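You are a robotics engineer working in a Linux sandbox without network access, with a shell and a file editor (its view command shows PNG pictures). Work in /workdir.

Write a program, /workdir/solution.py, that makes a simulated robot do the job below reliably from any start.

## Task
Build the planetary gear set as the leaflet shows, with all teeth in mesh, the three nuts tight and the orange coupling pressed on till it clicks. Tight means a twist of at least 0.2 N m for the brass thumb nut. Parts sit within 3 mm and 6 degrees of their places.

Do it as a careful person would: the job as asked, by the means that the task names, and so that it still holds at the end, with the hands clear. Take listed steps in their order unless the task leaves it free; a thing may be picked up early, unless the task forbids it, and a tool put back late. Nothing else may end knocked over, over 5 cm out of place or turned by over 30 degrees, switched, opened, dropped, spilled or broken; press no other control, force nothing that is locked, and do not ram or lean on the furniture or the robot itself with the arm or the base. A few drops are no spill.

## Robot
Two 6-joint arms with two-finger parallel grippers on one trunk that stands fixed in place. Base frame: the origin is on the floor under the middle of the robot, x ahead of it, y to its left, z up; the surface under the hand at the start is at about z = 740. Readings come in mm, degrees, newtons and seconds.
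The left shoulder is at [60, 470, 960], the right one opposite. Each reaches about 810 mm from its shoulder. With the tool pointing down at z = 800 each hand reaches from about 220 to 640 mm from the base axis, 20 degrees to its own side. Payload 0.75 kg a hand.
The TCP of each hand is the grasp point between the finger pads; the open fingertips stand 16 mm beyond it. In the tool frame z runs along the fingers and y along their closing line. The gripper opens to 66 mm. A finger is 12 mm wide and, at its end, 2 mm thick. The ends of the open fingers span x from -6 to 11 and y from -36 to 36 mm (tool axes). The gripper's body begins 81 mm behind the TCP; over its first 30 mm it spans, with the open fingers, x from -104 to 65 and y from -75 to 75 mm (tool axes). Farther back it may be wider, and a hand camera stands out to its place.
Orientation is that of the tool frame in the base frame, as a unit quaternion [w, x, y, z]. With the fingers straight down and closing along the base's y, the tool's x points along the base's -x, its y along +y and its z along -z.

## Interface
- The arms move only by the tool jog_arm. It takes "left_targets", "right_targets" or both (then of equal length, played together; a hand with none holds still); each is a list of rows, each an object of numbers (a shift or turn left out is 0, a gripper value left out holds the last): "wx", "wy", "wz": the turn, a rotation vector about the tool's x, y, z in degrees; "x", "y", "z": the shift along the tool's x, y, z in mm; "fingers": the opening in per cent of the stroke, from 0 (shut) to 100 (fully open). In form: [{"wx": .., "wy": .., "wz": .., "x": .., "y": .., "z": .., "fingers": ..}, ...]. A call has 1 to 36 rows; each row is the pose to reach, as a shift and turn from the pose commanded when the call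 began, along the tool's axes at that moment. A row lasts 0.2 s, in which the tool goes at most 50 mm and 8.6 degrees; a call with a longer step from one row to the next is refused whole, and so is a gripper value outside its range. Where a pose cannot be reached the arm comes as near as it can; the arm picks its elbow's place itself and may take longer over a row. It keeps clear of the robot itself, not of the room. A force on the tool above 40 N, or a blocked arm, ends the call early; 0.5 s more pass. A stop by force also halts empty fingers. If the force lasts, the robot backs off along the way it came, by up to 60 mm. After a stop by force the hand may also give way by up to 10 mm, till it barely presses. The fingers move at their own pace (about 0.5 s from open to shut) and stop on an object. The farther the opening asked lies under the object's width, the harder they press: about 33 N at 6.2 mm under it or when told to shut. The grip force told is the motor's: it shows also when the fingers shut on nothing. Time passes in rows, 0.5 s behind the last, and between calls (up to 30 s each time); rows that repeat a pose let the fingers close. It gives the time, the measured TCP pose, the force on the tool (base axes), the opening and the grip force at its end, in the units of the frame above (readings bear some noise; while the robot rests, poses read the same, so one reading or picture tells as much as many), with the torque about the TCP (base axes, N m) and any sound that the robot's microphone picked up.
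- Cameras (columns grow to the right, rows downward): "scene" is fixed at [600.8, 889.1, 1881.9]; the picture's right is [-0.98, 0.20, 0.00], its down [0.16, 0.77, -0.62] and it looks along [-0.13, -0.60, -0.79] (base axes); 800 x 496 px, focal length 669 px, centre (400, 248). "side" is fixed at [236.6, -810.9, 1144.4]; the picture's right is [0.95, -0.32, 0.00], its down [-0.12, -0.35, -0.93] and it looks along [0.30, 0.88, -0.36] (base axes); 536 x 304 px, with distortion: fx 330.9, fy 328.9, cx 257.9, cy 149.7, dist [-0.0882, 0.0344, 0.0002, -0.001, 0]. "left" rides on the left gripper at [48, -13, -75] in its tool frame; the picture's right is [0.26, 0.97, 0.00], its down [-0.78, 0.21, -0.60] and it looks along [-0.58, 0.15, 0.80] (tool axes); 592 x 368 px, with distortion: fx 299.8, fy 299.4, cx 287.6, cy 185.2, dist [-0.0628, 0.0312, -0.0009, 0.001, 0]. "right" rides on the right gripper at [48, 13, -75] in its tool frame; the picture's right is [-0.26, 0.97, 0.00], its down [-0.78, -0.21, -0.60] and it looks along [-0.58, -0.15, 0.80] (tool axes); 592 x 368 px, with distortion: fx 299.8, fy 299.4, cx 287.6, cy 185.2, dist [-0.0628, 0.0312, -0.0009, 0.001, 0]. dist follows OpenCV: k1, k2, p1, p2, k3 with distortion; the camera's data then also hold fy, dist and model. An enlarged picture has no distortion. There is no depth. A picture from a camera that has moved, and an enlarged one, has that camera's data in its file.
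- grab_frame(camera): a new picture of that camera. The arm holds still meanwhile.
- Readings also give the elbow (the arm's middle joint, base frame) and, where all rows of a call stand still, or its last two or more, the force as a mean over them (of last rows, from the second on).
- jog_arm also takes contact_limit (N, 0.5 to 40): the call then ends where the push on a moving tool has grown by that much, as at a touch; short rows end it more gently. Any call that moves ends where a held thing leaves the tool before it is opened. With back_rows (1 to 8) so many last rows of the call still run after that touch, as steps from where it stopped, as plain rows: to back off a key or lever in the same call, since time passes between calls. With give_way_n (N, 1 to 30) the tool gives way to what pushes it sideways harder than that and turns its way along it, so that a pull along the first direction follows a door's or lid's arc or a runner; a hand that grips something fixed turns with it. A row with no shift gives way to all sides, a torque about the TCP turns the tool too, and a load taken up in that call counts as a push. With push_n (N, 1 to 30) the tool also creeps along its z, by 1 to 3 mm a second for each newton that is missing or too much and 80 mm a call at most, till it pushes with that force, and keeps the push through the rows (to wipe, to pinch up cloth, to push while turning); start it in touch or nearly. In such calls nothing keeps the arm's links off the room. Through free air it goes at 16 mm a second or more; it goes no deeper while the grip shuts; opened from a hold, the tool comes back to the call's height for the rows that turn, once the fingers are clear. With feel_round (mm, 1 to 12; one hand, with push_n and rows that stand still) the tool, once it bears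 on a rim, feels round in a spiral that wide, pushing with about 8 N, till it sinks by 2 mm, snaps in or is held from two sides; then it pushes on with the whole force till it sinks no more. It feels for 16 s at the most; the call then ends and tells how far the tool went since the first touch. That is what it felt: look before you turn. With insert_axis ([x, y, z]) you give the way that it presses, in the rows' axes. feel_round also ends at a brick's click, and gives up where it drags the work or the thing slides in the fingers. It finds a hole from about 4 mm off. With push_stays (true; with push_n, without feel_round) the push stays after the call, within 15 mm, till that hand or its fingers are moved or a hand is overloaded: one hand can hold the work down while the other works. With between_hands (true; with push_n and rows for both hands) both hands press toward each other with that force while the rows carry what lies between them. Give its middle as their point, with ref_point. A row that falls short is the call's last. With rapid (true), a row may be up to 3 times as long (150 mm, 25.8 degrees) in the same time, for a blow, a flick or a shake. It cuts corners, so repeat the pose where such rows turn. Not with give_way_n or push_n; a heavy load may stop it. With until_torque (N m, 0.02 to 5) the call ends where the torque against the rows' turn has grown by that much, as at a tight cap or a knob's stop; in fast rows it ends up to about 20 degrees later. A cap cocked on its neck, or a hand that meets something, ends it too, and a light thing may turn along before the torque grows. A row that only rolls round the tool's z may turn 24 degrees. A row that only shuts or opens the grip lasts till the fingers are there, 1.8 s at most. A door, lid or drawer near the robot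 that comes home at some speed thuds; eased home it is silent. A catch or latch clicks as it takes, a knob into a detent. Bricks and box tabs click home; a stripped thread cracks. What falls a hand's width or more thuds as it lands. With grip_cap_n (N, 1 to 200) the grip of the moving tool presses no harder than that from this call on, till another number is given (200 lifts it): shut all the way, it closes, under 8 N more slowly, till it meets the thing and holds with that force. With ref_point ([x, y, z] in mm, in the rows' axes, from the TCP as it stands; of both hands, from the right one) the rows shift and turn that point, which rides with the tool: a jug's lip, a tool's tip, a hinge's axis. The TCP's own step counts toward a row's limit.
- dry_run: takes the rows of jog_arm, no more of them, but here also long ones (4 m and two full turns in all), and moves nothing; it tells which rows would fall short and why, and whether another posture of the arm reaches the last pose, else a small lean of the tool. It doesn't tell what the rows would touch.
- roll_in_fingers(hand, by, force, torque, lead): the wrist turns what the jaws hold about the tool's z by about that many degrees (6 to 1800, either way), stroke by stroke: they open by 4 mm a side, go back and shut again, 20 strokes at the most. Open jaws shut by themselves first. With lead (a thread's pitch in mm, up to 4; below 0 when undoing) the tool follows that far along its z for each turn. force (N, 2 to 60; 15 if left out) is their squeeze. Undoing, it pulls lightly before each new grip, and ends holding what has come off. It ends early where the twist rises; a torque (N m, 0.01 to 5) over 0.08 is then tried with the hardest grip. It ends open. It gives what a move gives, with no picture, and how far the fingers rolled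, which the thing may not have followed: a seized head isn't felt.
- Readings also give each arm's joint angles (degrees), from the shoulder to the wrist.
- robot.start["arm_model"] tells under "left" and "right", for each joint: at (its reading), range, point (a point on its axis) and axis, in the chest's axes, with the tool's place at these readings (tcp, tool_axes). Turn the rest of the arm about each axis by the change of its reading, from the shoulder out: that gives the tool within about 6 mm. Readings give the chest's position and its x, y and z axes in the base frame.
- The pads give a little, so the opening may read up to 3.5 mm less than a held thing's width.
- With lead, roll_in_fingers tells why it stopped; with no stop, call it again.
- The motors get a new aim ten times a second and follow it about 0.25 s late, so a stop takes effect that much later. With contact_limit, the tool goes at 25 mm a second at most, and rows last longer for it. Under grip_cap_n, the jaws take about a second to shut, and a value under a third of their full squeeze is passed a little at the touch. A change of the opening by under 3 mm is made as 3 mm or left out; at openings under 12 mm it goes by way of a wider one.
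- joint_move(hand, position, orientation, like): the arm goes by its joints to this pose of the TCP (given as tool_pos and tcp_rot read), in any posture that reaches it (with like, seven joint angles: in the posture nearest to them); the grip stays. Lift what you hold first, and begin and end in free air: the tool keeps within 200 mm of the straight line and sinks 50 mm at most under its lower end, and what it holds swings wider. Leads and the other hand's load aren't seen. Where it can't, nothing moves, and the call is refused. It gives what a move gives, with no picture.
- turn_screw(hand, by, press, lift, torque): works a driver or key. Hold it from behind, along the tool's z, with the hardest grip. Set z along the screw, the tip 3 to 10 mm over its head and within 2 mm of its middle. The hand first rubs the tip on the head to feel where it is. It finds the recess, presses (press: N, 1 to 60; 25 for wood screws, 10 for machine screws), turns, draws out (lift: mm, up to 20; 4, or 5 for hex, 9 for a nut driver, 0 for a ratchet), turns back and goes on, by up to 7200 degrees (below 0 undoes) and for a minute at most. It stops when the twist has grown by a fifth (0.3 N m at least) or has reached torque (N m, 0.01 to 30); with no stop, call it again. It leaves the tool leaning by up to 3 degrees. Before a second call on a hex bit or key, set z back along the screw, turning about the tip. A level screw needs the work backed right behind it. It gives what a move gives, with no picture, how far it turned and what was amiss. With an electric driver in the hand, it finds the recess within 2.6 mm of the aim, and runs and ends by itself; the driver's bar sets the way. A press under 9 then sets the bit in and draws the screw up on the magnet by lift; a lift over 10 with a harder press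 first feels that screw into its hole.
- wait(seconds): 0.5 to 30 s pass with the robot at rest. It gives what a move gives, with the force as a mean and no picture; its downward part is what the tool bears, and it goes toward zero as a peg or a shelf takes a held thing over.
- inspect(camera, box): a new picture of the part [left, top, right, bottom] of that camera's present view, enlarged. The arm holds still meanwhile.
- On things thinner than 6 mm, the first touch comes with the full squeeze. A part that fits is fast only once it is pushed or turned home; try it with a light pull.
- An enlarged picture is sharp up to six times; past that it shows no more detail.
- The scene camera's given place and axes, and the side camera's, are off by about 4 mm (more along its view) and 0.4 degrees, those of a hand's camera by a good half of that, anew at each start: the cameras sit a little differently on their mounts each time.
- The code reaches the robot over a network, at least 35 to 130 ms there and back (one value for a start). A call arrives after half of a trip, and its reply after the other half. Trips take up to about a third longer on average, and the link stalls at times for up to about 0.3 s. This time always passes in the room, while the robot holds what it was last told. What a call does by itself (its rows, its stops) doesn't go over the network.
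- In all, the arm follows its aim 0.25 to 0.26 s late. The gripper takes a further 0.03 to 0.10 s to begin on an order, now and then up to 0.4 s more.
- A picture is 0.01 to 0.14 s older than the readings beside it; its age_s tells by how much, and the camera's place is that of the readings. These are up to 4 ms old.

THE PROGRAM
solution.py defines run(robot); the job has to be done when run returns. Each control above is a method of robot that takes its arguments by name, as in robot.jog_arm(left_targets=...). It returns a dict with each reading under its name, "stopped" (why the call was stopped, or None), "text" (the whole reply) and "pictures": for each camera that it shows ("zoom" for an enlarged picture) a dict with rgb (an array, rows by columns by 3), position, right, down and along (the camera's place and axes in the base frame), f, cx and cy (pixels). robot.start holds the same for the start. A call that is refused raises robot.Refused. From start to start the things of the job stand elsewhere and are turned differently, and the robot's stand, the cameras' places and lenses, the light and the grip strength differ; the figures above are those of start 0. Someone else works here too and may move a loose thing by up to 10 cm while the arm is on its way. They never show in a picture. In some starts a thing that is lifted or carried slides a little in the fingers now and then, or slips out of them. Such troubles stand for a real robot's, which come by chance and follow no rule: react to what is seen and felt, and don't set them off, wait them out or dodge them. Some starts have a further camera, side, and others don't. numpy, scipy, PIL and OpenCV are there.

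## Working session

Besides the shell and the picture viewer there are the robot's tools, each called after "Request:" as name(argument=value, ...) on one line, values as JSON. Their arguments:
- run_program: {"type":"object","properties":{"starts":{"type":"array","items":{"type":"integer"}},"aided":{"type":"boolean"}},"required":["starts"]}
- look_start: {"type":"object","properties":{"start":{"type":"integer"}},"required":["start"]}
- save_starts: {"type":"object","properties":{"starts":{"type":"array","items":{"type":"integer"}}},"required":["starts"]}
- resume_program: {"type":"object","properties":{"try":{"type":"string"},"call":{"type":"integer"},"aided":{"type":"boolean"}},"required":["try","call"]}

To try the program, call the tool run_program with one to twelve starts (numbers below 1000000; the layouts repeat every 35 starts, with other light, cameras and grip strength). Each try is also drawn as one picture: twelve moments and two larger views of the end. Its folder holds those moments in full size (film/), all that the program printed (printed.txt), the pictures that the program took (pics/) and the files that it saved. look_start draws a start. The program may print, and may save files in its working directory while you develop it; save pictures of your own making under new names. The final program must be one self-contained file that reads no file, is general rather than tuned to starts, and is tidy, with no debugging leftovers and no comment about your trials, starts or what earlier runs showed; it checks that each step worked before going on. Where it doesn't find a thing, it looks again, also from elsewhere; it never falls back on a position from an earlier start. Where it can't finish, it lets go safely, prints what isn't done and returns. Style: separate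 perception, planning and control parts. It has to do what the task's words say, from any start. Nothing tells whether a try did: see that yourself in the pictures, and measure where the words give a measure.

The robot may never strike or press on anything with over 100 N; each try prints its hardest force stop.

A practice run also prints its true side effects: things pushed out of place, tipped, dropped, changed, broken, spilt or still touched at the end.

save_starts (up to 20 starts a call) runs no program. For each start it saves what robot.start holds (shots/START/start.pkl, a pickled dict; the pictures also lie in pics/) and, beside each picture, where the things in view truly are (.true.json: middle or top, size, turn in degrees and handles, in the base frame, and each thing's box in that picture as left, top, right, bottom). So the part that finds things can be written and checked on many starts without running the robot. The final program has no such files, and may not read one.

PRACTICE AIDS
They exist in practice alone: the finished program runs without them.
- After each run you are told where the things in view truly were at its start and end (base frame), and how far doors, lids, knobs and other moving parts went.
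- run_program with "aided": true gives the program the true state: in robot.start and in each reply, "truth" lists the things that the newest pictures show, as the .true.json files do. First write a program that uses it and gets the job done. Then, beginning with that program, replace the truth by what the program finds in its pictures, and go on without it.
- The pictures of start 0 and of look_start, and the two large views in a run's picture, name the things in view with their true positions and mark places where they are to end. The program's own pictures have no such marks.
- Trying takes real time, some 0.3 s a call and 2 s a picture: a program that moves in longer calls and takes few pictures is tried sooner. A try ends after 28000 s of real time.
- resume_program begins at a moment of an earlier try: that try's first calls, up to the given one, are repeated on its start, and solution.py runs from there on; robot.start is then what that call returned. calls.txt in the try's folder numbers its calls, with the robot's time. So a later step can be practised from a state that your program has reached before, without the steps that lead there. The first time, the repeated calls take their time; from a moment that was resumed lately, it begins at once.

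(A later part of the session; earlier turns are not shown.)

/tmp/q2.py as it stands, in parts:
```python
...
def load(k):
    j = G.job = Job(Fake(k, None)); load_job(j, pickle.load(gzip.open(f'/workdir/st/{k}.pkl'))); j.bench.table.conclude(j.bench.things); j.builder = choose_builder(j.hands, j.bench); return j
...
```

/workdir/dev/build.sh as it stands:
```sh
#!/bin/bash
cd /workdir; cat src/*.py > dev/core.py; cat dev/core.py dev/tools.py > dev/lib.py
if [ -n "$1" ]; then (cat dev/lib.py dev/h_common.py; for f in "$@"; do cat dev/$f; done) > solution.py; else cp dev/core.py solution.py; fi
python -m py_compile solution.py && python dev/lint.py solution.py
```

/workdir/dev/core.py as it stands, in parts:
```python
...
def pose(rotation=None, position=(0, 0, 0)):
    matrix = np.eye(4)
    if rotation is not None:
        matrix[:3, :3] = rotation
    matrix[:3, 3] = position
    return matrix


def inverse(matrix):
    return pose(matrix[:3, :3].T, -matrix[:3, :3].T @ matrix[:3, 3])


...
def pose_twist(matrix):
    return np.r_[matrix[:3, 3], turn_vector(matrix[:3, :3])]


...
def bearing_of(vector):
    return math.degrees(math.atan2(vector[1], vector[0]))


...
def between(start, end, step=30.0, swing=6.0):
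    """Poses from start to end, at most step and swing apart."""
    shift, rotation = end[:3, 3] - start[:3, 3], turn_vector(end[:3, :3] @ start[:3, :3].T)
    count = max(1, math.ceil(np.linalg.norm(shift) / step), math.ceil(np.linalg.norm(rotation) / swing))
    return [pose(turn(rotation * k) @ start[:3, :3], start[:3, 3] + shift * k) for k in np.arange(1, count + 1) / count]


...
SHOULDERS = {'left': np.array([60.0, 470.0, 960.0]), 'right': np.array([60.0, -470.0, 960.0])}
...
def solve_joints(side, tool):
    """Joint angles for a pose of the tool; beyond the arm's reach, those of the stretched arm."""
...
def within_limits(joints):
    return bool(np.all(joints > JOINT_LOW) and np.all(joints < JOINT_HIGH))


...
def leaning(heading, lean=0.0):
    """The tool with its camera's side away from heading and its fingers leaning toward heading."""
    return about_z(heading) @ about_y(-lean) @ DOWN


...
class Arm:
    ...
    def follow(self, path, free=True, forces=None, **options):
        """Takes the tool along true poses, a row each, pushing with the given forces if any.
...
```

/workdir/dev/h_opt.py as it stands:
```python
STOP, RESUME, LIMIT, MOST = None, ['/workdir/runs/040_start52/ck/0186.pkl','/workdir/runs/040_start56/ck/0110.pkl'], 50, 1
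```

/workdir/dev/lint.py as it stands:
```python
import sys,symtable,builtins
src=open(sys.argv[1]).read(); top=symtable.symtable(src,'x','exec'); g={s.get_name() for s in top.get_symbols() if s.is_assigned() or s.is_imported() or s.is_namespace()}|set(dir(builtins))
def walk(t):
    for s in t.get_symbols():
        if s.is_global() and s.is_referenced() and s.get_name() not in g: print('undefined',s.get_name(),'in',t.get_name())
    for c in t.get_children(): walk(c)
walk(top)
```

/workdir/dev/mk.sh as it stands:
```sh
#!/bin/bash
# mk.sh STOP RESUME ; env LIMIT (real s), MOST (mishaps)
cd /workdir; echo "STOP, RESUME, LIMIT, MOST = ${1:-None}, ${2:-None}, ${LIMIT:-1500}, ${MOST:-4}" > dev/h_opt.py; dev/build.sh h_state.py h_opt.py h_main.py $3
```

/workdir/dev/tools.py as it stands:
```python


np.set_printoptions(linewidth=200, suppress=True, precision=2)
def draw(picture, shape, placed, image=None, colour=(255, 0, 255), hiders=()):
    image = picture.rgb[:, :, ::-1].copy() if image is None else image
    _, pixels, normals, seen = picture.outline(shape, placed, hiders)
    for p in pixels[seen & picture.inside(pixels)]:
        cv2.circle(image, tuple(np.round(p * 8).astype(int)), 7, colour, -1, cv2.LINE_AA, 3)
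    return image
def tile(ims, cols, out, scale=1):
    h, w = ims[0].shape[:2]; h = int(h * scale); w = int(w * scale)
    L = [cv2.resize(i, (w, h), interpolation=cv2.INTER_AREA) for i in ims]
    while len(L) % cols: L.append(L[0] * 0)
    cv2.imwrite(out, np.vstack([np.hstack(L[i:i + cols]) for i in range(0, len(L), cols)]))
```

```bash
cd /workdir; cat src/g_find.py; cat dev/h_main.py dev/h_state.py dev/h_common.py; cat dev/ed.py
```

```text
def disc(radius):
    return cv2.getStructuringElement(cv2.MORPH_ELLIPSE, (2 * int(radius) + 1,) * 2)


def depth_in(mask):
    return cv2.distanceTransform(mask.astype(np.uint8), cv2.DIST_L2, 3)


def in_work_area(points):
    reach = np.min([np.linalg.norm((points - shoulder)[..., :2], axis=-1) for shoulder in SHOULDERS.values()], axis=0)
    return (points[..., 0] > 190) & (reach < 790) & (np.abs(points[..., 1]) < 680)


def patches_in(picture, mask):
    """The connected patches of a mask, with their places and sizes on the table; largest first."""
    count, labels, stats, _ = cv2.connectedComponentsWithStats(mask.astype(np.uint8))
    found = []
    for label, (left, top, width, height, area) in enumerate(stats[1:count], 1):
        spot = picture.on_level((left + width / 2, top + height / 2), TABLE + 10)
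        scale = picture.scale(spot)
        if area >= 12 and in_work_area(spot):
            found.append(Patch(area / scale ** 2, spot, math.hypot(width, height) / scale / 2, labels == label, True))
    return sorted(found, key=lambda patch: -patch.area)


def strange_patches(picture, known):
    """The patches on the table, of a part's size, that none of the known things accounts for."""
    blocks = [thing for thing in known if thing.kind is PARTS_BLOCK]
    on_block = np.zeros(picture.odd.shape, np.uint8)
    for block in blocks:
        cv2.fillConvexPoly(on_block, picture.hull_of(block.crown), 1)
    on_block = (on_block > 0) & (depth_in(picture.hue[..., 0] > -0.33) > 1.5)
    explained = picture.covered(blocks, 5.0) & ~on_block | picture.covered([thing for thing in known if thing not in blocks], 5.0)
    mask = (picture.odd & ~explained & (picture.view_depth > 0)).astype(np.uint8)
    mask = cv2.morphologyEx(cv2.morphologyEx(mask, cv2.MORPH_CLOSE, disc(2)), cv2.MORPH_OPEN, disc(1)) > 0
    width = 36 * picture.scale(picture.on_level(picture.size * [0.5, 0.3], TABLE))
    bulk = mask & (depth_in(depth_in(mask) < width) < 1.5 * width)
    found = []
    for patch in patches_in(picture, bulk) + patches_in(picture, mask & ~bulk):
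        rim = cv2.dilate(patch.mask.astype(np.uint8), disc(4)) > patch.mask
        whole = picture.view_depth[rim].min() > 0
        free = (~picture.odd | explained)[rim].mean()
        least = 1200 if not whole else 110 if explained[rim].mean() > 0.15 else 35
        if patch.area > least and patch.radius < 160 and free > 0.45:
            found.append(patch._replace(radius=patch.radius + (0 if whole else 40), whole=whole))
    return sorted(found, key=lambda patch: -patch.area)


def green_patches(picture):
    green = (picture.hue[..., 0] < -0.28) & (picture.hue[..., 1] < 0.36) & ~picture.fingers
    return [patch for patch in patches_in(picture, cv2.morphologyEx(green.astype(np.uint8), cv2.MORPH_OPEN, disc(1)))
            if patch.area > 2500]


def fit_housing(picture, guess, reach, turns=range(0, 360, 5)):
    """The housing in a picture whose camera's place may be off by centimetres and degrees."""
    def settle(start):
        return picture.refine(HOUSING.shape, start, looseness((20, 20, 20, 5, 5, 10)), reaches=(7, 5, 4, 3, 2, 1.5, 1, 0.5, 0.3))

    starts = picture.slide(HOUSING.shape, [guess @ pose(about_z(angle)) for angle in turns], reach, keep=5, grain=2.5)
    fit = max(map(settle, starts or [guess]), key=merit_of)
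    return max((settle(fit.pose @ pose(about_z(angle))) for angle in ((0, 120, 240) if len(turns) > 20 else (0,))), key=merit_of)


def likely_kinds(patch, missing):
    """The kinds of thing that a patch may be, by its size; one that runs out of the picture must be large and still sought."""
    kinds = LEAFLET + [PARTS_BLOCK] if patch.whole else [kind for kind in missing if kind.radius > 35]
    return [kind for kind in kinds if 0.2 * kind.radius ** 2 < patch.area < 14 * kind.radius * (kind.radius + kind.height)]


def identify(bench, wide, close, patch, kinds):
    """The largest kind of thing whose shape and hue fit a patch of the wide picture in the closer picture."""
    best, found = 0.0, None
    for kind in kinds:
        spot = close.on_level(close.pixels(patch.spot), TABLE + kind.height / 2)
        reach = max(0.6 * patch.radius, 0.8 * kind.radius - 0.5 * patch.radius) + 6
        fit = bench.fit_standing(close, kind, upright([*spot[:2], TABLE]), min(reach, 90), range(0, kind.period or 1, 4))
        thing = Thing(kind, fit.pose)
        hue = np.median(close.sample(close.hue, apply(fit.pose, kind.shape.faces)), axis=0)
        score = fit.score - max(0.0, np.linalg.norm(hue - kind.hue) - 0.2)
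        if score < 0.47 or fit.count < 0.5 * len(kind.shape.points) or score ** 3 * fit.count * kind.radius < best:
            continue
        body, near = wide.covered([thing], 0.0), wide.covered([thing], 4.0)
        round_it = wide.covered([thing], 12.0) & ~near & ~wide.covered(bench.things, 3.0) & (wide.view_depth > 0)
        if near[patch.mask].mean() > 0.3 and wide.odd[body].mean() > 0.45 and wide.odd[round_it].sum() <= 0.6 * round_it.sum():
            best, found = score ** 3 * fit.count * kind.radius, thing
    return found


class TableMap:
    """Where the table is bare, where it has been searched, and what stands behind the parts."""

    CELL = 5.0
    CELLS = np.stack(np.meshgrid(np.arange(150, 880, CELL), np.arange(-720, 740, CELL), TABLE, indexing='ij'), -1)[:, :, 0]
    SIZE = CELLS.shape[:2]
    WORK_AREA = in_work_area(CELLS) & (CELLS[..., 0] > 215) & (CELLS[..., 0] < 780) & (np.abs(CELLS[..., 1] - 30) < 620)

    def __init__(self):
        self.votes, self.room, self.clutter = np.zeros(self.SIZE, int), np.zeros(self.SIZE), np.zeros((0, 3))
        self.seen = np.zeros(self.SIZE, bool)
        self.search_anew()

    def search_anew(self):
        self.looks, self.searched = np.zeros(self.SIZE, int), np.zeros(self.SIZE, bool)
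        self.dismissed = []                         # the patches that turned out to be no part

    def was_dismissed(self, patch):
        return sum(np.linalg.norm(patch.spot - old.spot) < 8 + 0.3 * old.radius and patch.area < 2 * old.area
                   and old.area < 2 * patch.area for old in self.dismissed) > 1

    def would_search(self, picture, camera):
        """The cells that a picture like this one shows well from another place of the camera."""
        distance = np.linalg.norm(self.CELLS - camera[:3, 3], axis=2)
        return ((picture.sample(picture.view_depth, self.CELLS, camera) * distance / picture.f > 28)
                & (distance < 1.6 * (camera[2, 3] - TABLE)))

    def note(self, picture, known):
        shown = self.would_search(picture, picture.camera)
        unhidden = picture.sample((picture.view_depth > 0) & ~picture.covered(known, 4.0), self.CELLS)
        self.looks += shown
        self.searched |= shown & unhidden
        self.seen |= self.searched
        self.votes += unhidden * np.where(picture.sample(depth_in(~picture.odd) > 2, self.CELLS), 3, -2)

    def conclude(self, known):
        """Works out the room that each cell has on the table, and takes what stands behind it for tall."""
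        top = self.votes > 0
        for thing in known:
            top |= np.linalg.norm(self.CELLS[..., :2] - thing.position[:2], axis=2) < min(thing.kind.radius, 70) + 12
            top[self.index(thing.crown)] = True
        top = cv2.morphologyEx(cv2.morphologyEx(top.astype(np.uint8), cv2.MORPH_CLOSE, disc(2)), cv2.MORPH_OPEN, disc(3))
        labels = cv2.connectedComponents(top)[1]
        top = labels == labels[self.index(known[0].position)]
        top |= cv2.morphologyEx((~top).astype(np.uint8), cv2.MORPH_OPEN, disc(5)) == 0
        self.room = depth_in(np.pad(top[1:-1, 1:-1], 1)) * self.CELL
        self.room *= gaps_to(np.vstack([thing.bounds for thing in known]), self.CELLS) < 170
        depth = depth_in(~top) * self.CELL
        behind = (np.cumsum(top, axis=0) > 30) & (depth > 0) & (depth < 130) & (self.seen | (self.CELLS[..., 0] > 620))
        _, labels, stats, _ = cv2.connectedComponentsWithStats(behind.astype(np.uint8))
        leaflet = np.abs(stats[labels, cv2.CC_STAT_WIDTH] * self.CELL - 450) < 110      # it leans back on its stand
        points = self.CELLS + UP * np.minimum(np.where(leaflet, 20 + 1.8 * depth, 135 + depth), 270)[..., None]
        self.clutter = points[::2, ::2][behind[::2, ::2]]

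    def index(self, points):
        cells = np.round((points[..., :2] - self.CELLS[0, 0, :2]) / self.CELL).astype(int)
        return tuple(np.clip(cells, 0, np.array(self.SIZE) - 1).T)

    def room_at(self, points):
        return self.room[self.index(points)]
import gzip, traceback
np.set_printoptions(linewidth=200, suppress=True, precision=1)
class G: t0 = time.time(); over = False; mishaps = 0; robot = None; job = None; fits = []; pics = 0
def log(*a):
    with open('log.txt', 'a') as f: print('%4d %6.1f' % (G.robot.n, G.robot.t), *a, file=f)
def snap(tag, pic, *items):
    im = None
    for (shape, placed, hid), col in zip(items, ((255, 0, 255), (0, 255, 255), (255, 255, 0))): im = draw(pic, shape, placed, im, col, hid)
    im = pic.rgb[:, :, ::-1].copy() if im is None else im
    cv2.putText(im, f'{G.robot.n} {tag}', (4, 14), 0, 0.5, (0, 0, 255), 1); os.makedirs('d', exist_ok=True); cv2.imwrite(f'd/{G.robot.n:04d}_{tag.split()[0]}.jpg', im)
def after(owner, name, fn):
    orig = owner[name] if isinstance(owner, dict) else getattr(owner, name)
    def g(*a, **k):
        t0 = time.time(); r = orig(*a, **k); G.dt = time.time() - t0
        fn(r, *a, **k); return r
    owner.__setitem__(name, g) if isinstance(owner, dict) else setattr(owner, name, g)
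def before(owner, name, fn):
    orig = getattr(owner, name)
    def g(*a, **k):
        fn(*a, **k); return orig(*a, **k)
    setattr(owner, name, g)
class Rec2(Rec):
    t = 0.0
    def __getattr__(s, k):
        if k.startswith('__') or k == 'r': raise AttributeError(k)
        f = getattr(s.r, k)
        def g(**kw):
            if time.time() - G.t0 > LIMIT and not G.over: G.over = True; log('!! TIME LIMIT'); raise Unfinished('time limit')
            s.n += 1; r = f(**kw); s.t = r.get('t', s.t)
            if r.get('stopped') and 'torque grew' not in r['stopped']: log('!! STOP', r['stopped'][:110])
            if r.get('heard'): log('!! heard', r['heard'])
            if k != 'inspect':
                with open('texts.txt', 'a') as ft: print(s.n, repr(r['text']), file=ft)
                with open('moves.pkl', 'ab') as fm: pickle.dump((s.n, k, kw, {a: b for a, b in r.items() if a not in ('pictures', 'text')}), fm)
            return r
        return g
def xy(p): return '(%.0f %.0f)' % (p[0], p[1])
def show_move(m): return m and '%s %s %s cost %.1f head %.0f lean %d -> %s' % (m.arm.side, m.thing.kind.name, xy(m.thing.position), m.cost, m.grasp.heading, m.grasp.lean, xy(m.goal[:3, 3]))
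def on_identify(r, bench, wide, close, patch, kinds):
    best = sorted(G.fits, key=lambda x: -x[1].score)[:3]; G.fits = []
    hue = np.median(close.sample(close.hue, apply(r.pose, r.kind.shape.faces)), axis=0).astype(float).round(2).tolist() if r else ''
    log('identify', xy(patch.spot), 'a%.0f r%.0f' % (patch.area, patch.radius), r and r.kind.name, hue, '|', *['%s %.2f n%d' % (k.name, f.score, f.count) for k, f in best], '%.1fs' % G.dt)
    snap('id ' + (r.kind.name if r else ''), close, *([(r.kind.shape, r.pose, ())] if r else []))
def checkpoint(j, *a):
    os.makedirs('ck', exist_ok=True); pickle.dump(dump_job(j, G.robot.n), gzip.open(f'ck/{G.robot.n:04d}.pkl', 'wb', 1))
    if G.mishaps > MOST: raise Unfinished('too many mishaps')
    if STOP and (STOP == 'setup' or a and a[0].name == STOP): raise Unfinished('stop asked')
def instrument():
    g = instrument.__globals__
    after(Bench, 'fit_standing', lambda r, s, p, kind, *a: G.fits.append((kind, r)))
    after(g, 'identify', on_identify)
    after(g, 'fit_housing', lambda r, p, *a: log('housing fit %.2f n%d' % (r.score, r.count), xy(r.pose[:3, 3]), '%.0f' % yaw_of(r.pose)))
    after(Hand, 'scan', lambda r, s: log('scanned', s.side, xy(s.tool[:3, 3]), 'missing', len(s.bench.missing())))
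    after(Bench, 'see_loose', lambda r, s, p, t: (G.fits.clear(), log(' loose %.2f' % r.score, pose_twist(inverse(t.pose) @ r.pose)), snap('loose %.2f' % r.score, p, (t.kind.shape, r.pose, ()))))
    after(Bench, 'see_held', lambda r, s, p, t, hold: (log(' held %.2f n%d' % (r.score, r.count), pose_twist(inverse(p.tool @ hold) @ r.pose)), snap('held %.2f' % r.score, p, (t.kind.shape, r.pose, ()))))
    after(Bench, 'see_mounted', lambda r, s, p, t, e: (log(' seated %.2f n%d' % (r.score, r.count), pose_twist(inverse(e) @ r.pose)), snap('seated %.2f' % r.score, p, (t.kind.shape, r.pose, s.hiders(t, near=t.position)))))
    after(Bench, 'see_carrier', lambda r, s, p: setattr(G, 'carrier', 'carrier %.2f %.1f' % (r.score, yaw_of(inverse(s.housing.pose) @ r.pose))))
    after(Bench, 'see_assembly', lambda r, s, p, learn=False: (setattr(G, 'asm', 'asm %.2f n%d %s' % (r.score, r.count, (r.pose - s.calibration.housing)[:3, 3])), setattr(G, 'pic', p), learn and log(' ', G.asm, getattr(G, 'carrier', ''))))
    after(Builder, 'see_goal', lambda r, s, goal: (log(' align', s.offset(r), G.asm, getattr(G, 'carrier', '')), snap('align', G.pic, *[(x.kind.shape, x.pose, s.bench.hiders(x, near=x.position)) for x in [s.bench.housing] + s.bench.mounted(CARRIER) + [s.held]])))
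    after(Hand, 'sink', lambda r, s, goal, h, *a: log(' sink %.1f' % h, s.offset(goal), 'F', s.force))
    after(Builder, 'work_in', lambda r, s, goal, w, f: log(' ! work', w, f, s.offset(goal), 'F', s.force))
    after(Builder, 'roll', lambda r, s, a, step, o, **k: step < 20 and log(' roll %.0f' % a, 'Tz', s.reply[s.side + '_torque'][2], 'w', s.width, bool(r)))
    after(Hand, 'close_on', lambda r, s, t, g: log(' gripped w', s.width, 'F', s.reply[s.side + '_grip_force'], 'err', (s.tool - grasp_pose(t.kind, t.pose, *g[1:]))[:3, 3]))
    def on_follow(r, s, path, free=True, forces=None, **o):
        e = (s.tool - path[-1])[:3, 3]; q = s.model.joints_for(path[-1])
        with open('follow.pkl', 'ab') as f: pickle.dump(dict(n=G.robot.n, side=s.side, free=free, forces=forces is not None, goal=q, got=s.joints, cmd=solve_joints(s.side, s.command), tracked=s.tracked, sag=s.extra_sag, fr=s.extra_friction, held=s.held and s.held.kind.name, err=e, rows=len(path), stopped=r), f)
        if np.linalg.norm(e) > 4 and free and forces is None: log(' ~off', s.side[0], e, (s.joints - q).round(2).tolist(), 'sag', s.extra_sag.round(1).tolist(), s.tracked)
    after(Arm, 'follow', on_follow)
    before(Builder, 'mount', lambda s, m: log('MOUNT', show_move(m)))
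    before(Hand, 'carry', lambda s, m: log('CARRY', show_move(m)))
    before(Job, 'drag', lambda s, p: log('DRAG', show_move(p), 'side', p.grasp.side))
    before(Job, 'perform', lambda s, p: p.blockers and log('BLOCKED', p.action, show_move(p), [b.kind.name for b in p.blockers]))
    after(Hand, 'pull', lambda r, s, t, shift: log(' pulled', shift, xy(t.position)))
    before(Job, 'search', lambda s, k: log('SEARCH', k.name))
    Mishap.__init__ = lambda s, m: (log('!! MISHAP', m), setattr(G, 'mishaps', G.mishaps + 1), None)[2]
    before(Job, 'advance', checkpoint); before(Job, 'bring_housing', checkpoint)
    after(Job, 'set_up', lambda r, s: (log('SETUP', s.builder.side, 'missing', [k.name for k in s.bench.missing()], len(s.bench.things)), cv2.imwrite('map.png', map_image(s.bench))))
    def started(r, s, robot):
        G.job = s
        if RESUME: st = min((pickle.load(gzip.open(f)) for f in RESUME), key=lambda st: abs(st['t'] - robot.start['t'])); load_job(s, st); robot.n = st['n']; robot.t = st['t']
    after(Job, '__init__', started)
core_run = run
def run(robot):
    G.t0 = time.time(); G.robot = Rec2(robot); instrument()
    try: core_run(G.robot)
    except Exception: log(traceback.format_exc()); print('crash')
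    log('END real %.0f cpu %.0f' % (time.time() - G.t0, time.process_time()))


KINDS = {k.name: k for k in LEAFLET + [HOUSING, PARTS_BLOCK]}
def dump_job(j, n):
    b = j.bench
    hands = [{k: (b.things.index(v) if k == 'held' and v else v) for k, v in h.__dict__.items() if k not in ('robot', 'model', 'bench', 'partner', 'reply') and not callable(v)} for h in j.hands]
    return dict(n=n, t=j.hands[0].reply['t'], hands=hands, builder=j.builder and j.builder.side, errors=[h.model.errors for h in j.hands], things=[dict(t.__dict__, kind=t.kind.name) for t in b.things],
                places=b.calibration.places, sightings=b.calibration.sightings, table=dict(b.table.__dict__, dismissed=[]), lost=b.lost)
def load_job(j, st):
    b = j.bench; b.things = []
    for d in st['things']:
        t = Thing(None, None); t.__dict__.update(d); t.kind = KINDS[d['kind']]; b.things.append(t)
    b.housing = next(t for t in b.things if t.kind is HOUSING); b.calibration.places, b.calibration.sightings = st['places'], st['sightings']; b.table.__dict__.update(st['table']); b.lost = st['lost']
    for h, d, e in zip(j.hands, st['hands'], st['errors']):
        h.__dict__.update(d); h.model.adopt(e); h.held = None if d['held'] is None else b.things[d['held']]
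        if h.side == st['builder']: j.builder = h
def map_image(b, scale=3):
    T = b.table; m = np.dstack([(T.votes > 0) * 60 + (T.room > 0) * 60, (T.room > 0) * 110, T.seen * 70]).astype(np.uint8); m[T.index(T.clutter)] = 200
    m = np.ascontiguousarray(cv2.resize(m[::-1, ::-1], None, fx=scale, fy=scale, interpolation=cv2.INTER_NEAREST))
    for t in b.things:
        for p in t.crown: cv2.circle(m, map_px(p, scale), 1, (0, 255, 0) if t.mounted else (255, 0, 255), -1)
    for t in b.things: cv2.putText(m, t.kind.name.split()[-1][:4], map_px(t.position, scale), 0, 0.4, (255, 255, 255), 1)
    return m
def map_px(p, scale=3):
    c = TableMap.CELLS; return (int((c[-1, -1, 1] + 2.5 - p[1]) / 5 * scale), int((c[-1, -1, 0] + 2.5 - p[0]) / 5 * scale))


import pickle, time, os
class Rec:
    def __init__(s, robot, n=0): s.r = robot; s.n = n; s.start = robot.start if 'left' in robot.start.get('pictures', {}) and 'right' in robot.start['pictures'] else pickle.load(open('/workdir/shots/0/start.pkl', 'rb')); s.Refused = robot.Refused
    def __getattr__(s, k):
        if k.startswith('__') or k == 'r': raise AttributeError(k)
        f = getattr(s.r, k)
        def g(**kw):
            s.n += 1
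            return f(**kw)
        return g
def sub(f, a, b):
    f='/workdir/'+f; s=open(f).read(); assert s.count(a)==1, (f,s.count(a),a); open(f,'w').write(s.replace(a,b))
def cut(f, a, b, new):
    f='/workdir/'+f; s=open(f).read(); i=s.index(a); j=s.index(b,i+1) if b else len(s); open(f,'w').write(s[:i]+new+s[j:])
```

```bash
cd /workdir; cat src/c_shape.py src/f_calib.py; cat dev/pp.py; cat dev/lg; ls runs | tail -15
```

```text
# ======================================================================== the shapes of the parts and the gripper

class Shape:
    """What a thing looks like: its sharp edges, its round posts and the upright solids that it is made of."""

    def __init__(self):
        self.points, self.tangents = np.zeros((0, 3)), np.zeros((0, 3))
        self.posts, self.solids, self.slabs = [], [], []

    def _add(self, points, tangents):
        self.points, self.tangents = np.vstack([self.points, points]), np.vstack([self.tangents, tangents])
        return self

    def arc(self, radius, z, centre=(0, 0), start=0.0, end=360.0, count=32):
        angles = np.radians(start + (end - start) * (np.arange(count) + 0.5) / count)
        out = np.stack([np.cos(angles), np.sin(angles), 0 * angles], 1)
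        return self._add(out * radius + [centre[0], centre[1], z], np.cross(UP, out))

    def arcs(self, *profile, count=32):
        for radius, z in profile:
            self.arc(radius, z, count=count)
        return self

    def line(self, a, b, count=6):
        a, b = np.asarray(a, float), np.asarray(b, float)
        return self._add(a + (np.arange(count)[:, None] + 0.5) / count * (b - a), np.tile(unit(b - a), (count, 1)))

    def post(self, radius, low, high, centre=(0, 0), count=6):
        self.posts.append((centre[0], centre[1], radius, low, high, count))
        return self

    def solid(self, radius, low, high, centre=(0, 0), bore=0.0):
        self.solids.append((centre[0], centre[1], bore, radius, low, high))
        return self

    def slab(self, x0, x1, y0, y1, high):
        corners = [(x0, y0, high), (x1, y0, high), (x1, y1, high), (x0, y1, high)]
        for a, b in zip(corners, corners[1:] + corners[:1]):
            self.line(a, b, count=10)
        self.slabs.append((x0, x1, y0, y1, high))
        return self

    def include(self, other, where):
        """Takes in another shape that stands upright at this pose."""
        self._add(apply(where, other.points), other.tangents @ where[:3, :3].T)
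        for x, y, radius, low, high, count in other.posts:
            self.post(radius, low + where[2, 3], high + where[2, 3], apply(where, [x, y, low]), count)
        for x, y, bore, radius, low, high in other.solids:
            self.solid(radius, low + where[2, 3], high + where[2, 3], apply(where, [x, y, low]), bore)
        return self

    def crown(self):
        """Points all over the tops of the solids and slabs."""
        discs = [polar(ring, angle, high) + [x, y, 0] for x, y, bore, radius, _, high in self.solids
                 for ring in np.linspace(radius, bore, math.ceil((radius - bore) / 7) + 1)
                 for angle in np.linspace(0, 360, int(ring * 1.5) + 2)[1:]]
        flats = [(x, y, high) for x0, x1, y0, y1, high in self.slabs
                 for x in np.linspace(x0, x1, int((x1 - x0) / 8)) for y in np.linspace(y0, y1, int((y1 - y0) / 8))]
        return np.array(discs + flats)

    def faces(self):
        """Points well within the tops of the solids and slabs."""
        discs = [polar((radius + bore) / 2, angle, high) + [x, y, 0] for x, y, bore, radius, _, high in self.solids
                 for angle in np.linspace(0, 360, int(radius + bore) + 4)[1:]]
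        flats = [(x, y, high) for x0, x1, y0, y1, high in self.slabs for x in np.linspace(x0 + 5, x1 - 5, 12) for y in (y0 + 5, y1 - 5)]
        return np.array(discs + flats)

    def hulls(self):
        """The corners of each solid and slab."""
        return ([np.array([polar(radius, angle, z) + [x, y, 0] for angle in range(0, 360, 20) for z in (low, high)])
                 for x, y, _, radius, low, high in self.solids]
                + [np.array(list(itertools.product((x0, x1), (y0, y1), (0, high))), float) for x0, x1, y0, y1, high in self.slabs])

    def edges_from(self, eye):
        """Edge points and their tangents, with the posts' outlines as seen from eye."""
        points, tangents = [self.points], [self.tangents]
        for x, y, radius, low, high, count in self.posts:
            distance = math.hypot(eye[0] - x, eye[1] - y)
            spread = math.degrees(math.acos(min(radius / max(distance, 1e-6), 1.0)))
            for side in (-1, 1):
                foot = polar(radius, bearing_of([eye[0] - x, eye[1] - y]) + side * spread) + [x, y, 0]
                points.append(foot + np.outer(low + (high - low) * (np.arange(count) + 0.5) / count, UP))
                tangents.append(np.tile(UP, (count, 1)))
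        return np.vstack(points), np.vstack(tangents)

    def hides(self, points, eye, margin=-0.25):
        """Which of the points (in this shape's frame) lie behind one of its solids."""
        if not self.solids:
            return np.zeros(len(points), bool)
        x, y, bore, radius, low, high = np.array(self.solids).T[:, :, None]
        ray = eye - points
        rise = np.where(np.abs(ray[:, 2]) < 1e-6, 1e-6, ray[:, 2])
        first, last = (low - margin - points[:, 2]) / rise, (high + margin - points[:, 2]) / rise
        first, last = np.maximum(np.minimum(first, last), 0), np.minimum(np.maximum(first, last), 1)
        px, py = points[:, 0] - x, points[:, 1] - y
        closest = np.clip(-(px * ray[:, 0] + py * ray[:, 1]) / (ray[:, 0] ** 2 + ray[:, 1] ** 2 + 1e-9), first, last)

        def off_axis(t):
            return np.hypot(px + t * ray[:, 0], py + t * ray[:, 1])

        farthest = np.maximum(off_axis(first), off_axis(last))
        return ((first < last) & (off_axis(closest) < radius + margin) & (farthest > bore - margin)).any(0)


class Block:
    """A convex piece of the gripper, given by sections (z, least x, most x, least y, most y)."""

    def __init__(self, *sections):
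        self.corners = np.array([(x, y, z) for z, x0, x1, y0, y1 in sections for x in (x0, x1) for y in (y0, y1)], float)
        self.planes = np.unique(ConvexHull(self.corners).equations.round(5), axis=0)

    def meets(self, points, rays, margin):
        """Which of the segments from the points along the rays come within margin of the block."""
        gap = points @ self.planes[:, :3].T + self.planes[:, 3] - margin
        rate = np.broadcast_to(rays @ self.planes[:, :3].T, gap.shape)
        crossing = -gap / np.where(np.abs(rate) < 1e-9, 1e-9, rate)
        return np.where(rate <= -1e-9, crossing, 0).max(1, initial=0) < np.where(rate > -1e-9, crossing, 1).min(1, initial=1)


class Gripper:
    """The gripper at one opening, in the tool's frame."""

    FINGER = Block((TIP, -2, 8, 0, 2), (-39, -22, 20, 7, 25), (-54, -27, 29, 7, 27), (-81, -22, 24, 7, 27))
    BODY = (Block((-76, -26, 28, -77, 77), (-105, -33, 35, -77, 77)),                 # the fingers' rail
            Block((-81, -108, 35, -28, 28), (-200, -108, 35, -28, 28)),               # the motor and its bracket
            Block((-64, 35, 68, -28, 28), (-90, 35, 68, -28, 28)))                    # the camera
    PINCH = np.array([3.0, 0.0, TIP - 3])            # the middle of the fingertips' hold
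    UNDERSIDE = np.array([(3, y, TIP) for y in (-25, 25)] + [(x, y, -76) for x in (-26, 28) for y in (-77, 0, 77)]
                         + [(x, y, z) for x, z in ((68, -64), (-108, -81), (-65, -81)) for y in (-28, 28)], float)

    def __init__(self, opening):
        self.opening = opening

    def fingers_meet(self, points, rays, margin):
        out = np.array([0, self.opening / 2, 0])
        return (self.FINGER.meets(points - out, rays, margin)
                | self.FINGER.meets(points * [1, -1, 1] - out, rays * [1, -1, 1], margin))

    def hides(self, points, eye):
        return self.fingers_meet(points, eye - points, 0.8)

    def clearance(self, tool, points):
        """How far, in a few grades, the gripper stays from things that reach from the table up to these points."""
        points, down = apply(inverse(tool), points), -300 * tool[2, :3]
        headroom = apply(tool, self.UNDERSIDE[2:])[:, 2].min() - TABLE
        for margin in (7.0, 4.0, 2.0, 0.7):
            met = [block.meets(points, down, 1.5 * margin + 3) for block in self.BODY]
            points = points[np.any(met, axis=0) | self.fingers_meet(points, down, margin)]
            if not len(points) and headroom > 1.5 * margin + 3:
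                return margin
        return 0.0


class Calibration:
    """Works out both arms' errors and the housing's places from the pictures in which the housing was measured."""

    READING_NOISE = np.diag(np.square([0.25, 0.25, 0.25, 0.05, 0.05, 0.05]))

    def __init__(self, models):
        self.models, self.places, self.sightings = models, [], []

    @property
    def housing(self):
        return self.places[-1]

    def housing_moved(self, roughly):
        self.places.append(upright([roughly[0, 3], roughly[1, 3], TABLE], yaw_of(roughly)))

    def add(self, model, joints, seen, information):
        noise = 4 * np.linalg.inv(information + 1e-4 * np.eye(6)) + self.READING_NOISE
        self.sightings.append((self.models.index(model), len(self.places) - 1, joints, seen, np.linalg.inv(noise)))
        self.solve()

    def solve(self):
        size = 36 + 3 * len(self.places)
        stiffness = np.r_[np.tile(ArmModel.SPREAD, 2), np.full(size - 36, 100.0)] ** -2
        for trust in (1e6, 100.0, 25.0, 25.0):
            errors = np.concatenate([model.errors for model in self.models] + [np.zeros(size - 36)])
            normal, pull = np.diag(stiffness), -stiffness * errors
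            for arm, place, joints, seen, weight in self.sightings:
                model, housing = self.models[arm], self.places[place]
                misfit = pose_twist(inverse(housing) @ model.tool(joints) @ model.mount @ seen)
                slope = np.zeros((6, size))
                slope[:, 18 * arm:18 * arm + 18] = model.sensitivity(joints, housing)
                slope[:, 36 + 3 * place:39 + 3 * place] = -np.eye(6)[:, [0, 1, 5]]
                weighted = slope.T @ weight / (1 + misfit @ weight @ misfit / trust)
                normal += weighted @ slope
                pull -= weighted @ misfit
            self.covariance = np.linalg.inv(normal)
            step = self.covariance @ pull
            for arm, model in enumerate(self.models):
                model.adopt(model.errors + step[18 * arm:18 * arm + 18])
            self.places = [place @ upright([x, y, 0], yaw) for place, (x, y, yaw) in zip(self.places, step[36:].reshape(-1, 3))]
"""pp.py cols scale run:call ... -> v/t.png ; raw pictures of these calls"""
import sys, glob, cv2, numpy as np
def pic_file(run, call):
    L = [l.split() for l in open(f'/workdir/runs/{run}/calls.txt')]
    calls = [int(l[0]) for l in L if l[-1] == 'inspect']
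    fs = sorted(glob.glob(f'/workdir/runs/{run}/pics/*zoom.png'), key=lambda f: int(f.split('/')[-1].split('_')[0]))
    calls = calls[len(calls) - len(fs):]
    return fs[max(i for i, c in enumerate(calls) if c <= call)]
if __name__ == '__main__':
    cols, sc = int(sys.argv[1]), float(sys.argv[2]); ims = []
    for a in sys.argv[3:]:
        run, call = a.split(':'); dbg = call.startswith('d'); call = int(call.lstrip('d'))
        f = sorted(glob.glob(f'/workdir/runs/{run}/d/{call:04d}_*'))[0] if dbg else pic_file(run, call)
        im = cv2.resize(cv2.imread(f), (int(592 * sc), int(368 * sc)), interpolation=cv2.INTER_CUBIC if sc > 1 else cv2.INTER_AREA)
        cv2.putText(im, a[4:], (4, im.shape[0] - 6), 0, 0.45, (0, 0, 255), 1); ims.append(im)
    ims += [ims[0] * 0] * (-len(ims) % cols)
    cv2.imwrite('/workdir/v/t.png', np.vstack([np.hstack(ims[i:i + cols]) for i in range(0, len(ims), cols)]))
#!/bin/bash
# lg RUN_START FROM TO [exclude regex]
awk -v a=$2 -v b=$3 '$1>=a && $1<=b' /workdir/runs/$1/log.txt | grep -Ev "${4:-^$}" | sed -E 's/  +/ /g; s/\[ /[/g; s/ \]/]/g' | cut -c1-${W:-135}
040_start47
040_start48
040_start49
040_start50
040_start51
040_start52
040_start53
040_start54
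040_start55
040_start56
040_start57
040_start58
041_start56
042_start52
043_start56
```

```bash
cd /workdir; ls runs/042_start52 runs/043_start56; cat runs/042_start52/log.txt | head -30 | cut -c1-200; cat runs/042_start52/texts.txt | cut -c1-600 | head -12; grep -h "out of reach" runs/04*/texts.txt | cut -c1-700 | head -5
```

```text
runs/042_start52:
calls.txt
ck
film
film.png
follow.pkl
log.txt
moves.pkl
pics
printed.txt
solution.py
texts.txt

runs/043_start56:
calls.txt
ck
d
film
film.png
follow.pkl
log.txt
moves.pkl
pics
printed.txt
solution.py
texts.txt
 110  156.4 BLOCKED drag left gear housing (445 94) cost 10.5 head -97 lean 0 -> (406 104) ['thumb nut']
 110  156.4 CARRY left thumb nut (319 202) cost 0.3 head -46 lean 0 -> (210 150)
 110  156.4 !! TIME LIMIT
 111  309.6  ~off l [-162.7  -50.6  -22.4] [-39.1, -34.93, 26.97, 3.62, -2.06, -34.8] sag [-4.0, -4.0, 4.0, 2.9, -1.4, -4.0] True
 111  309.6 END real 361 cpu 3
111 "t: 309.6\nleft_tool_pos: [173.4, 377.4, 959.4]\nleft_tcp_rot: [0.122, 0.163, 0.979, -0.004]\nleft_wrist_force: [3.5, -3.1, 1.0]\nleft_mean force: [3.57, -2.75, 1.67]\nleft_torque: [-0.24, -0.07, -0.05]\nleft_gripper_width: 65.9\nleft_grip_force: 0.0\nleft_joint angles: [51.6, -49.7, 0.0, 148.6, -9.5, 70.6, 35.1]\nleft_elbow: [-57.9, 619.1, 1199.0]\nright_tool_pos: [454.9, -137.6, 896.6]\nright_tcp_rot: [0.061, -0.431, 0.9, -0.016]\nright_wrist_force: [2.5, 1.7, -3.9]\nright_mean force: [2.74, 1.76, -3.71]\nright_torque: [0.13, -0.05, -0.04]\nright_gripper_width: 65.5\nright_grip_force: 0.
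118 "t: 173.8\nleft_tool_pos: [212.9, 153.8, 807.6]\nleft_tcp_rot: [0.024, 0.575, 0.818, 0.02]\nleft_wrist_force: [2.7, -7.0, -4.0]\nleft_torque: [0.23, 0.1, 0.03]\nleft_gripper_width: 24.4\nleft_grip_force: 33.3\nleft_joint angles: [66.1, 17.2, 0.0, 120.6, -5.1, 41.3, -0.3]\nleft_elbow: [119.0, 337.0, 1229.0]\nleft hand out of reach, approached as far as the arm can: row 8 (row 8: the arm would meet the robot's body; short by 8.0 mm and 1.0 degrees)\nright_tool_pos: [324.1, -422.3, 980.3]\nright_tcp_rot: [-0.006, -0.12, 0.993, 0.005]\nright_wrist_force: [2.1, 0.6, -0.6]\nright_torque: [-0.03, -0.01, -0.07]\nright_gripper_width: 66.0\nright_grip_force: 0.0\nright_joint angles: [9.8, -14.4, 0
120 "t: 175.0\nleft_tool_pos: [213.1, 153.1, 808.3]\nleft_tcp_rot: [0.027, 0.574, 0.818, 0.017]\nleft_wrist_force: [1.3, -4.3, -1.1]\nleft_torque: [0.21, 0.07, 0.02]\nleft_gripper_width: 24.4\nleft_grip_force: 32.5\nleft_joint angles: [66.1, 16.9, 0.0, 120.8, -5.1, 40.8, -0.3]\nleft_elbow: [119.0, 337.9, 1230.0]\nleft hand out of reach, approached as far as the arm can: row 3 (row 3: the arm would meet the robot's body; short by 4.0 mm and 0.0 degrees)\nright_tool_pos: [324.3, -423.3, 980.1]\nright_tcp_rot: [-0.006, -0.12, 0.993, 0.002]\nright_wrist_force: [1.2, -0.8, -0.7]\nright_torque: [0.13, -0.13, -0.03]\nright_gripper_width: 66.0\nright_grip_force: 0.2\nright_joint angles: [9.8, -14.4,
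121 "t: 180.8\nleft_tool_pos: [213.3, 155.9, 810.5]\nleft_tcp_rot: [0.027, 0.572, 0.82, 0.016]\nleft_wrist_force: [-2.1, 4.4, 1.9]\nleft_torque: [0.21, 0.06, 0.04]\nleft_gripper_width: 24.4\nleft_grip_force: 32.7\nleft_joint angles: [65.8, 16.3, 0.0, 121.4, -4.9, 40.8, -0.3]\nleft_elbow: [118.0, 340.8, 1231.1]\nleft hand out of reach, approached as far as the arm can: row 26 (row 26: the arm would meet the robot's body; short by 3.0 mm and 0.0 degrees)\nright_tool_pos: [324.2, -423.3, 980.3]\nright_tcp_rot: [-0.006, -0.12, 0.993, 0.002]\nright_wrist_force: [0.8, 0.0, 0.1]\nright_torque: [0.06, -0.05, -0.04]\nright_gripper_width: 66.0\nright_grip_force: 0.0\nright_joint angles: [9.8, -14.4, 0
```

```bash
cd /workdir; dev/lg 040_start52 180 200; cat runs/042_start52/calls.txt | tail -4; LIMIT=40 MOST=0 dev/mk.sh None "['/workdir/runs/040_start52/ck/0186.pkl']"
```

```text
 180 297.2 sink -3.0 [0.1 0.3 -0. 0.2 -0. -0.] F [-9. -8. 4.6]
 185 303.3 asm 0.72 n229 [-0.1 0. -0.1] 
 186 303.3 seated 0.68 n186 [0.3 0.6 -0.1 0. 0. -0.3]
 186 303.3 MOUNT right planet pin (378 27) cost 0.7 head 57 lean 0 -> (429 -156)
 188 309.2 loose 0.64 [-2.4 3.6 0.2 0.1 -0. -0.]
 191 314.1 !! MISHAP the fingers missed the planet pin
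 191 314.1 MOUNT right planet pin (376 30) cost 0.8 head 58 lean 6 -> (429 -156)
 193 317.6 loose 0.67 [-0. 0.1 -0.2 0. 0. -0.]
 196 321.8 gripped w 8.6 F 33.4 err [0.9 0.7 0.6]
 198 323.5 held 0.83 n60 [-0.4 0.2 0.8 0.8 0. -0.]
 200 328.7 held 0.78 n60 [-0. -0.1 0.1 -0.1 -0.1 0.]
184 303.3 s jog_arm
185 303.4 s inspect
186 303.5 s inspect
187 309.6 s jog_arm
```

Request:
resume_program(try="040_start52", call=186)

```text
start 52: the program ran to its end; ended at 350 s after 24 calls; force stops 0; side effects: none; picture: runs/044_start52/film.png
truly, at the start (base frame, mm): gear housing middle [486.0, -68.0, 790.0], turned -85.0 degrees; large bearing middle [467.0, 224.0, 746.0], turned -5.0 degrees; planet carrier middle [530.0, 403.0, 762.0], turned 24.0 degrees; planet pin middle [331.0, 178.0, 756.0], turned 66.0 degrees; bronze bush middle [442.0, 352.0, 749.0], turned -84.0 degrees; planet gear middle [460.0, 153.0, 748.0], turned -14.0 degrees; planet pin middle [382.0, 88.0, 756.0], turned 49.0 degrees; bronze bush middle [281.0, 199.0, 749.0], turned -99.0 degrees; planet gear middle [400.0, 151.0, 748.0], turned -47.0 degrees; planet pin middle [374.0, 28.0, 756.0], turned -47.0 degrees; bronze bush middle [258.0, -50.0, 749.0], turned -179.0 degrees; planet gear middle [291.0, 120.0, 748.0], turned -30.0 degrees; ring gear middle [502.0, -495.0, 749.0], turned 179.0 degrees; sun gear shaft middle [608.0, -42.0, 775.0], turned -171.0 degrees; carrier top middle [357.0, -495.0, 745.0], turned -70.0 degrees; housing cover middle [479.0, -310.0, 756.0], turned -122.0 degrees
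truly, at the end (base frame, mm): gear housing middle [450.0, -137.0, 790.0], turned -83.0 degrees; large bearing middle [450.0, -141.0, 776.0], turned -63.0 degrees; planet carrier middle [457.0, -144.0, 793.0], turned -24.0 degrees; planet pin middle [331.0, 178.0, 756.0], turned 66.0 degrees; bronze bush middle [442.0, 352.0, 749.0], turned -84.0 degrees; planet gear middle [460.0, 153.0, 748.0], turned -14.0 degrees; planet pin middle [382.0, 88.0, 756.0], turned 49.0 degrees; bronze bush middle [281.0, 199.0, 749.0], turned -99.0 degrees; planet gear middle [400.0, 151.0, 748.0], turned -47.0 degrees; planet pin middle [375.0, 27.0, 756.0], turned -47.0 degrees; bronze bush middle [258.0, -50.0, 749.0], turned -179.0 degrees; planet gear middle [291.0, 120.0, 748.0], turned -30.0 degrees; ring gear middle [502.0, -495.0, 749.0], turned 179.0 degrees; sun gear shaft middle [608.0, -42.0, 775.0], turned -171.0 degrees; carrier top middle [357.0, -495.0, 745.0], turned -70.0 degrees; housing cover middle [479.0, -310.0, 756.0], turned -122.0 degrees
Stopping: time limit.
Not mounted: planet pin, bronze bush, planet gear, ring gear, sun gear shaft, carrier top, housing cover, small bearing, thumb nut, orange coupling.
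```

```bash
cd /workdir; cut -c1-170 runs/044_start52/log.txt; grep -c "out of reach" runs/044_start52/texts.txt; grep -o "[a-z]* hand out of reach[^\\]*" runs/044_start52/texts.txt; python - <<'E'
import pickle
f=open('runs/044_start52/follow.pkl','rb')
import numpy as np; np.set_printoptions(precision=2,suppress=True,linewidth=200)
while True:
    try: d=pickle.load(f)
    except EOFError: break
    print(d['n'],d['free'],d['tracked'],d['rows'],'err',d['err'],'dq',d['got']-d['goal'],'sag',d['sag'],'goal',d['goal'].round(0))
E
```

```text
 186  274.8 MOUNT right planet pin (378 27) cost 0.7 head 57 lean 0 -> (429 -156)
 188  309.0  loose 0.66 [-2.3  3.6  0.2  0.1 -0.  -0. ]
 192  314.1  gripped w 8.6 F 33.5 err [ 0.3  0.8 -1.9]
 194  315.9  held 0.85 n58 [ 0.1  0.3  0.3  0.2 -0.6 -0. ]
 196  321.4  held 0.85 n59 [-0.1 -0.   0.2  0.   0.1 -0. ]
 197  321.4  align [-1.6 -2.3 15.6  0.   0.1 -0.2] asm 0.77 n126 [-0.1  0.1 -0.1] carrier 0.73 59.9
 199  322.9  align [ 0.4 -0.3 12.6  0.3 -0.3 -0.3] asm 0.72 n130 [0.2 0.2 0.1] carrier 0.72 59.6
 200  325.0  sink 0.6 [ 2.9  3.9  8.2  1.2 -0.8  0.1] F [-3.9 -4.6  9.6]
 201  329.0 !! TIME LIMIT
 204  336.2  held 0.85 n57 [ 0.1  0.1 -0.2  0.2 -0.   0. ]
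 205  337.8  sink 6.0 [ 1.7  0.8  6.7  0.1 -0.2  0.1] F [-10.1 -16.5   1.5]
 206  339.3  sink -3.0 [ 1.5  0.5  0.3  0.5 -0.4 -0.1] F [4.7 8.3 8.5]
 210  349.7  ~off r [-5.1 -1.2 -2. ] [0.03, -0.67, 1.03, -0.11, -0.03, -0.03] sag [0.0, 0.1, -0.9, -0.0, 0.2, 0.0] True
 210  349.7 END real 71 cpu 2
0
187 True True 20 err [ 1.07 -0.91 -1.66] dq [-0.11  0.21 -0.11 -0.06  0.02 -0.31] sag [ 0.03  0.1  -0.22  0.02  0.22  0.02] goal [59. 64. 30. -5. 87.  2.]
189 True True 3 err [1.4  1.61 0.7 ] dq [ 0.    0.35 -0.83 -0.1   0.07  0.03] sag [ 0.03  0.23 -0.74 -0.01  0.25  0.03] goal [59. 65. 30. -5. 85.  3.]
190 True True 5 err [-1.66 -1.5  -2.58] dq [ 0.01 -0.    0.5   0.15 -0.01  0.03] sag [ 0.03  0.23 -0.49  0.03  0.24  0.03] goal [59. 67. 32. -5. 82.  3.]
191 True True 2 err [ 0.19  0.87 -1.89] dq [ 0.04  0.5  -0.64 -0.05  0.09  0.07] sag [ 0.03  0.48 -0.85  0.02  0.24  0.03] goal [59. 67. 32. -5. 82.  3.]
193 True True 6 err [-1.06 -1.62 -0.77] dq [ 0.01  0.05  0.05 -0.03  0.46 -0.24] sag [ 0.03  0.5  -0.84  0.02  0.46 -0.04] goal [59. 65. 29. -5. 87.  3.]
195 True True 24 err [-2.12 -1.58  0.99] dq [-0.01 -0.56  0.82  0.09 -0.27 -0.01] sag [ 0.03  0.2  -0.33  0.05  0.38 -0.04] goal [42. 36. 81. -4. 65.  2.]
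198 True True 3 err [ 0.3  -0.19  0.24] dq [-0.03 -0.23  0.37 -0.04 -0.5   0.13] sag [ 0.03  0.13 -0.19  0.05  0.38 -0.04] goal [42. 36. 81. -4. 64.  2.]
200 False True 7 err [3.32 2.27 7.71] dq [-0.04 -0.87 -0.05 -0.02 -0.47 -0.16] sag [ 0.03  0.13 -0.19  0.05  0.38 -0.04] goal [42. 37. 82. -4. 63.  3.]
201 True True 17 err [-2.67 -2.27 -7.01] dq [-0.04  0.46  0.67  0.1  -0.45  0.15] sag [ 0.03  0.13 -0.19  0.05  0.38 -0.04] goal [42. 36. 81. -4. 64.  3.]
202 False True 5 err [-0.17  0.06 -0.26] dq [ 0.02  0.03 -0.01 -0.02  0.02 -0.05] sag [ 0.03  0.13 -0.19  0.05  0.38 -0.04] goal [42. 35. 81. -4. 66.  3.]
203 True True 25 err [0.99 0.12 0.01] dq [-0.03 -0.05  0.1  -0.14 -0.25 -0.21] sag [ 0.03  0.11 -0.16  0.    0.31 -0.11] goal [59. 67. 28. -4. 87.  3.]
205 False True 4 err [1.57 0.72 0.73] dq [-0.06  0.43 -1.01 -0.1   0.38 -0.14] sag [ 0.03  0.11 -0.16  0.    0.31 -0.11] goal [59. 69. 29. -4. 85.  3.]
206 False True 5 err [1.29 0.27 3.36] dq [-0.06 -0.97  1.3  -0.1  -0.93  0.03] sag [ 0.03  0.11 -0.16  0.    0.31 -0.11] goal [59. 69. 29. -4. 84.  3.]
207 False True 2 err [-0.62 -0.68  0.09] dq [ 0.01 -0.02  0.02  0.02  0.25 -0.  ] sag [ 0.03  0.48 -0.85  0.02  0.24  0.03] goal [59. 68. 30. -4. 83.  3.]
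209 False True 8 err [-0.95 -0.99  1.04] dq [ 0.07 -0.92  1.64 -0.13 -0.76 -0.13] sag [ 0.03  0.48 -0.85  0.02  0.24  0.03] goal [59. 66. 29. -5. 87.  3.]
210 True True 28 err [-5.13 -1.19 -2.05] dq [ 0.03 -0.67  1.03 -0.11 -0.03 -0.03] sag [ 0.04  0.1  -0.85 -0.01  0.23  0.02] goal [ 12. -15. 121.  -5.  75.   3.]
```

```bash
cd /workdir; cat > dev/p_keep.py <<'E'
def run(robot):
    rng = np.random.default_rng(int(abs(robot.start['left_tool_pos'][0]) * 10))
    out = []
    for side in ('left', 'right'):
        sign = np.sign(SHOULDERS[side][1])
        w, x, y, z = robot.start[side + '_tcp_rot']
        now = pose(Rotation.from_quat([x, y, z, w]).as_matrix(), robot.start[side + '_tool_pos'])
        for trial in range(130):
            poses = []
            while len(poses) < 2:
                yy, zz = sign * rng.uniform(-160, 330), rng.choice([rng.uniform(755, 800), rng.uniform(800, 1000)])
                ahead = bearing_of(np.array([280, yy, 0]) - SHOULDERS[side])
                R = leaning(ahead + rng.uniform(-100, 100), rng.choice([0, 0, 0, 12, 24, 36, 48]))
                a, b = pose(R, [370, yy, zz]), pose(R, [130, yy, zz])
                if within_limits(solve_joints(side, a)): poses = [a, a] + between(a, b, 8)
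            rows = [dict(zip(('x', 'y', 'z', 'wx', 'wy', 'wz'), pose_twist(inverse(now) @ p).tolist())) for p in poses]
            try: text = robot.dry_run(**{side + '_targets': rows})['text']
            except robot.Refused as e: text = 'REFUSED ' + str(e)
            out.append((side, poses, text))
    pickle.dump(out, open('keep.pkl', 'wb'))
E
dev/build.sh p_keep.py
```

```text
(no output)
```

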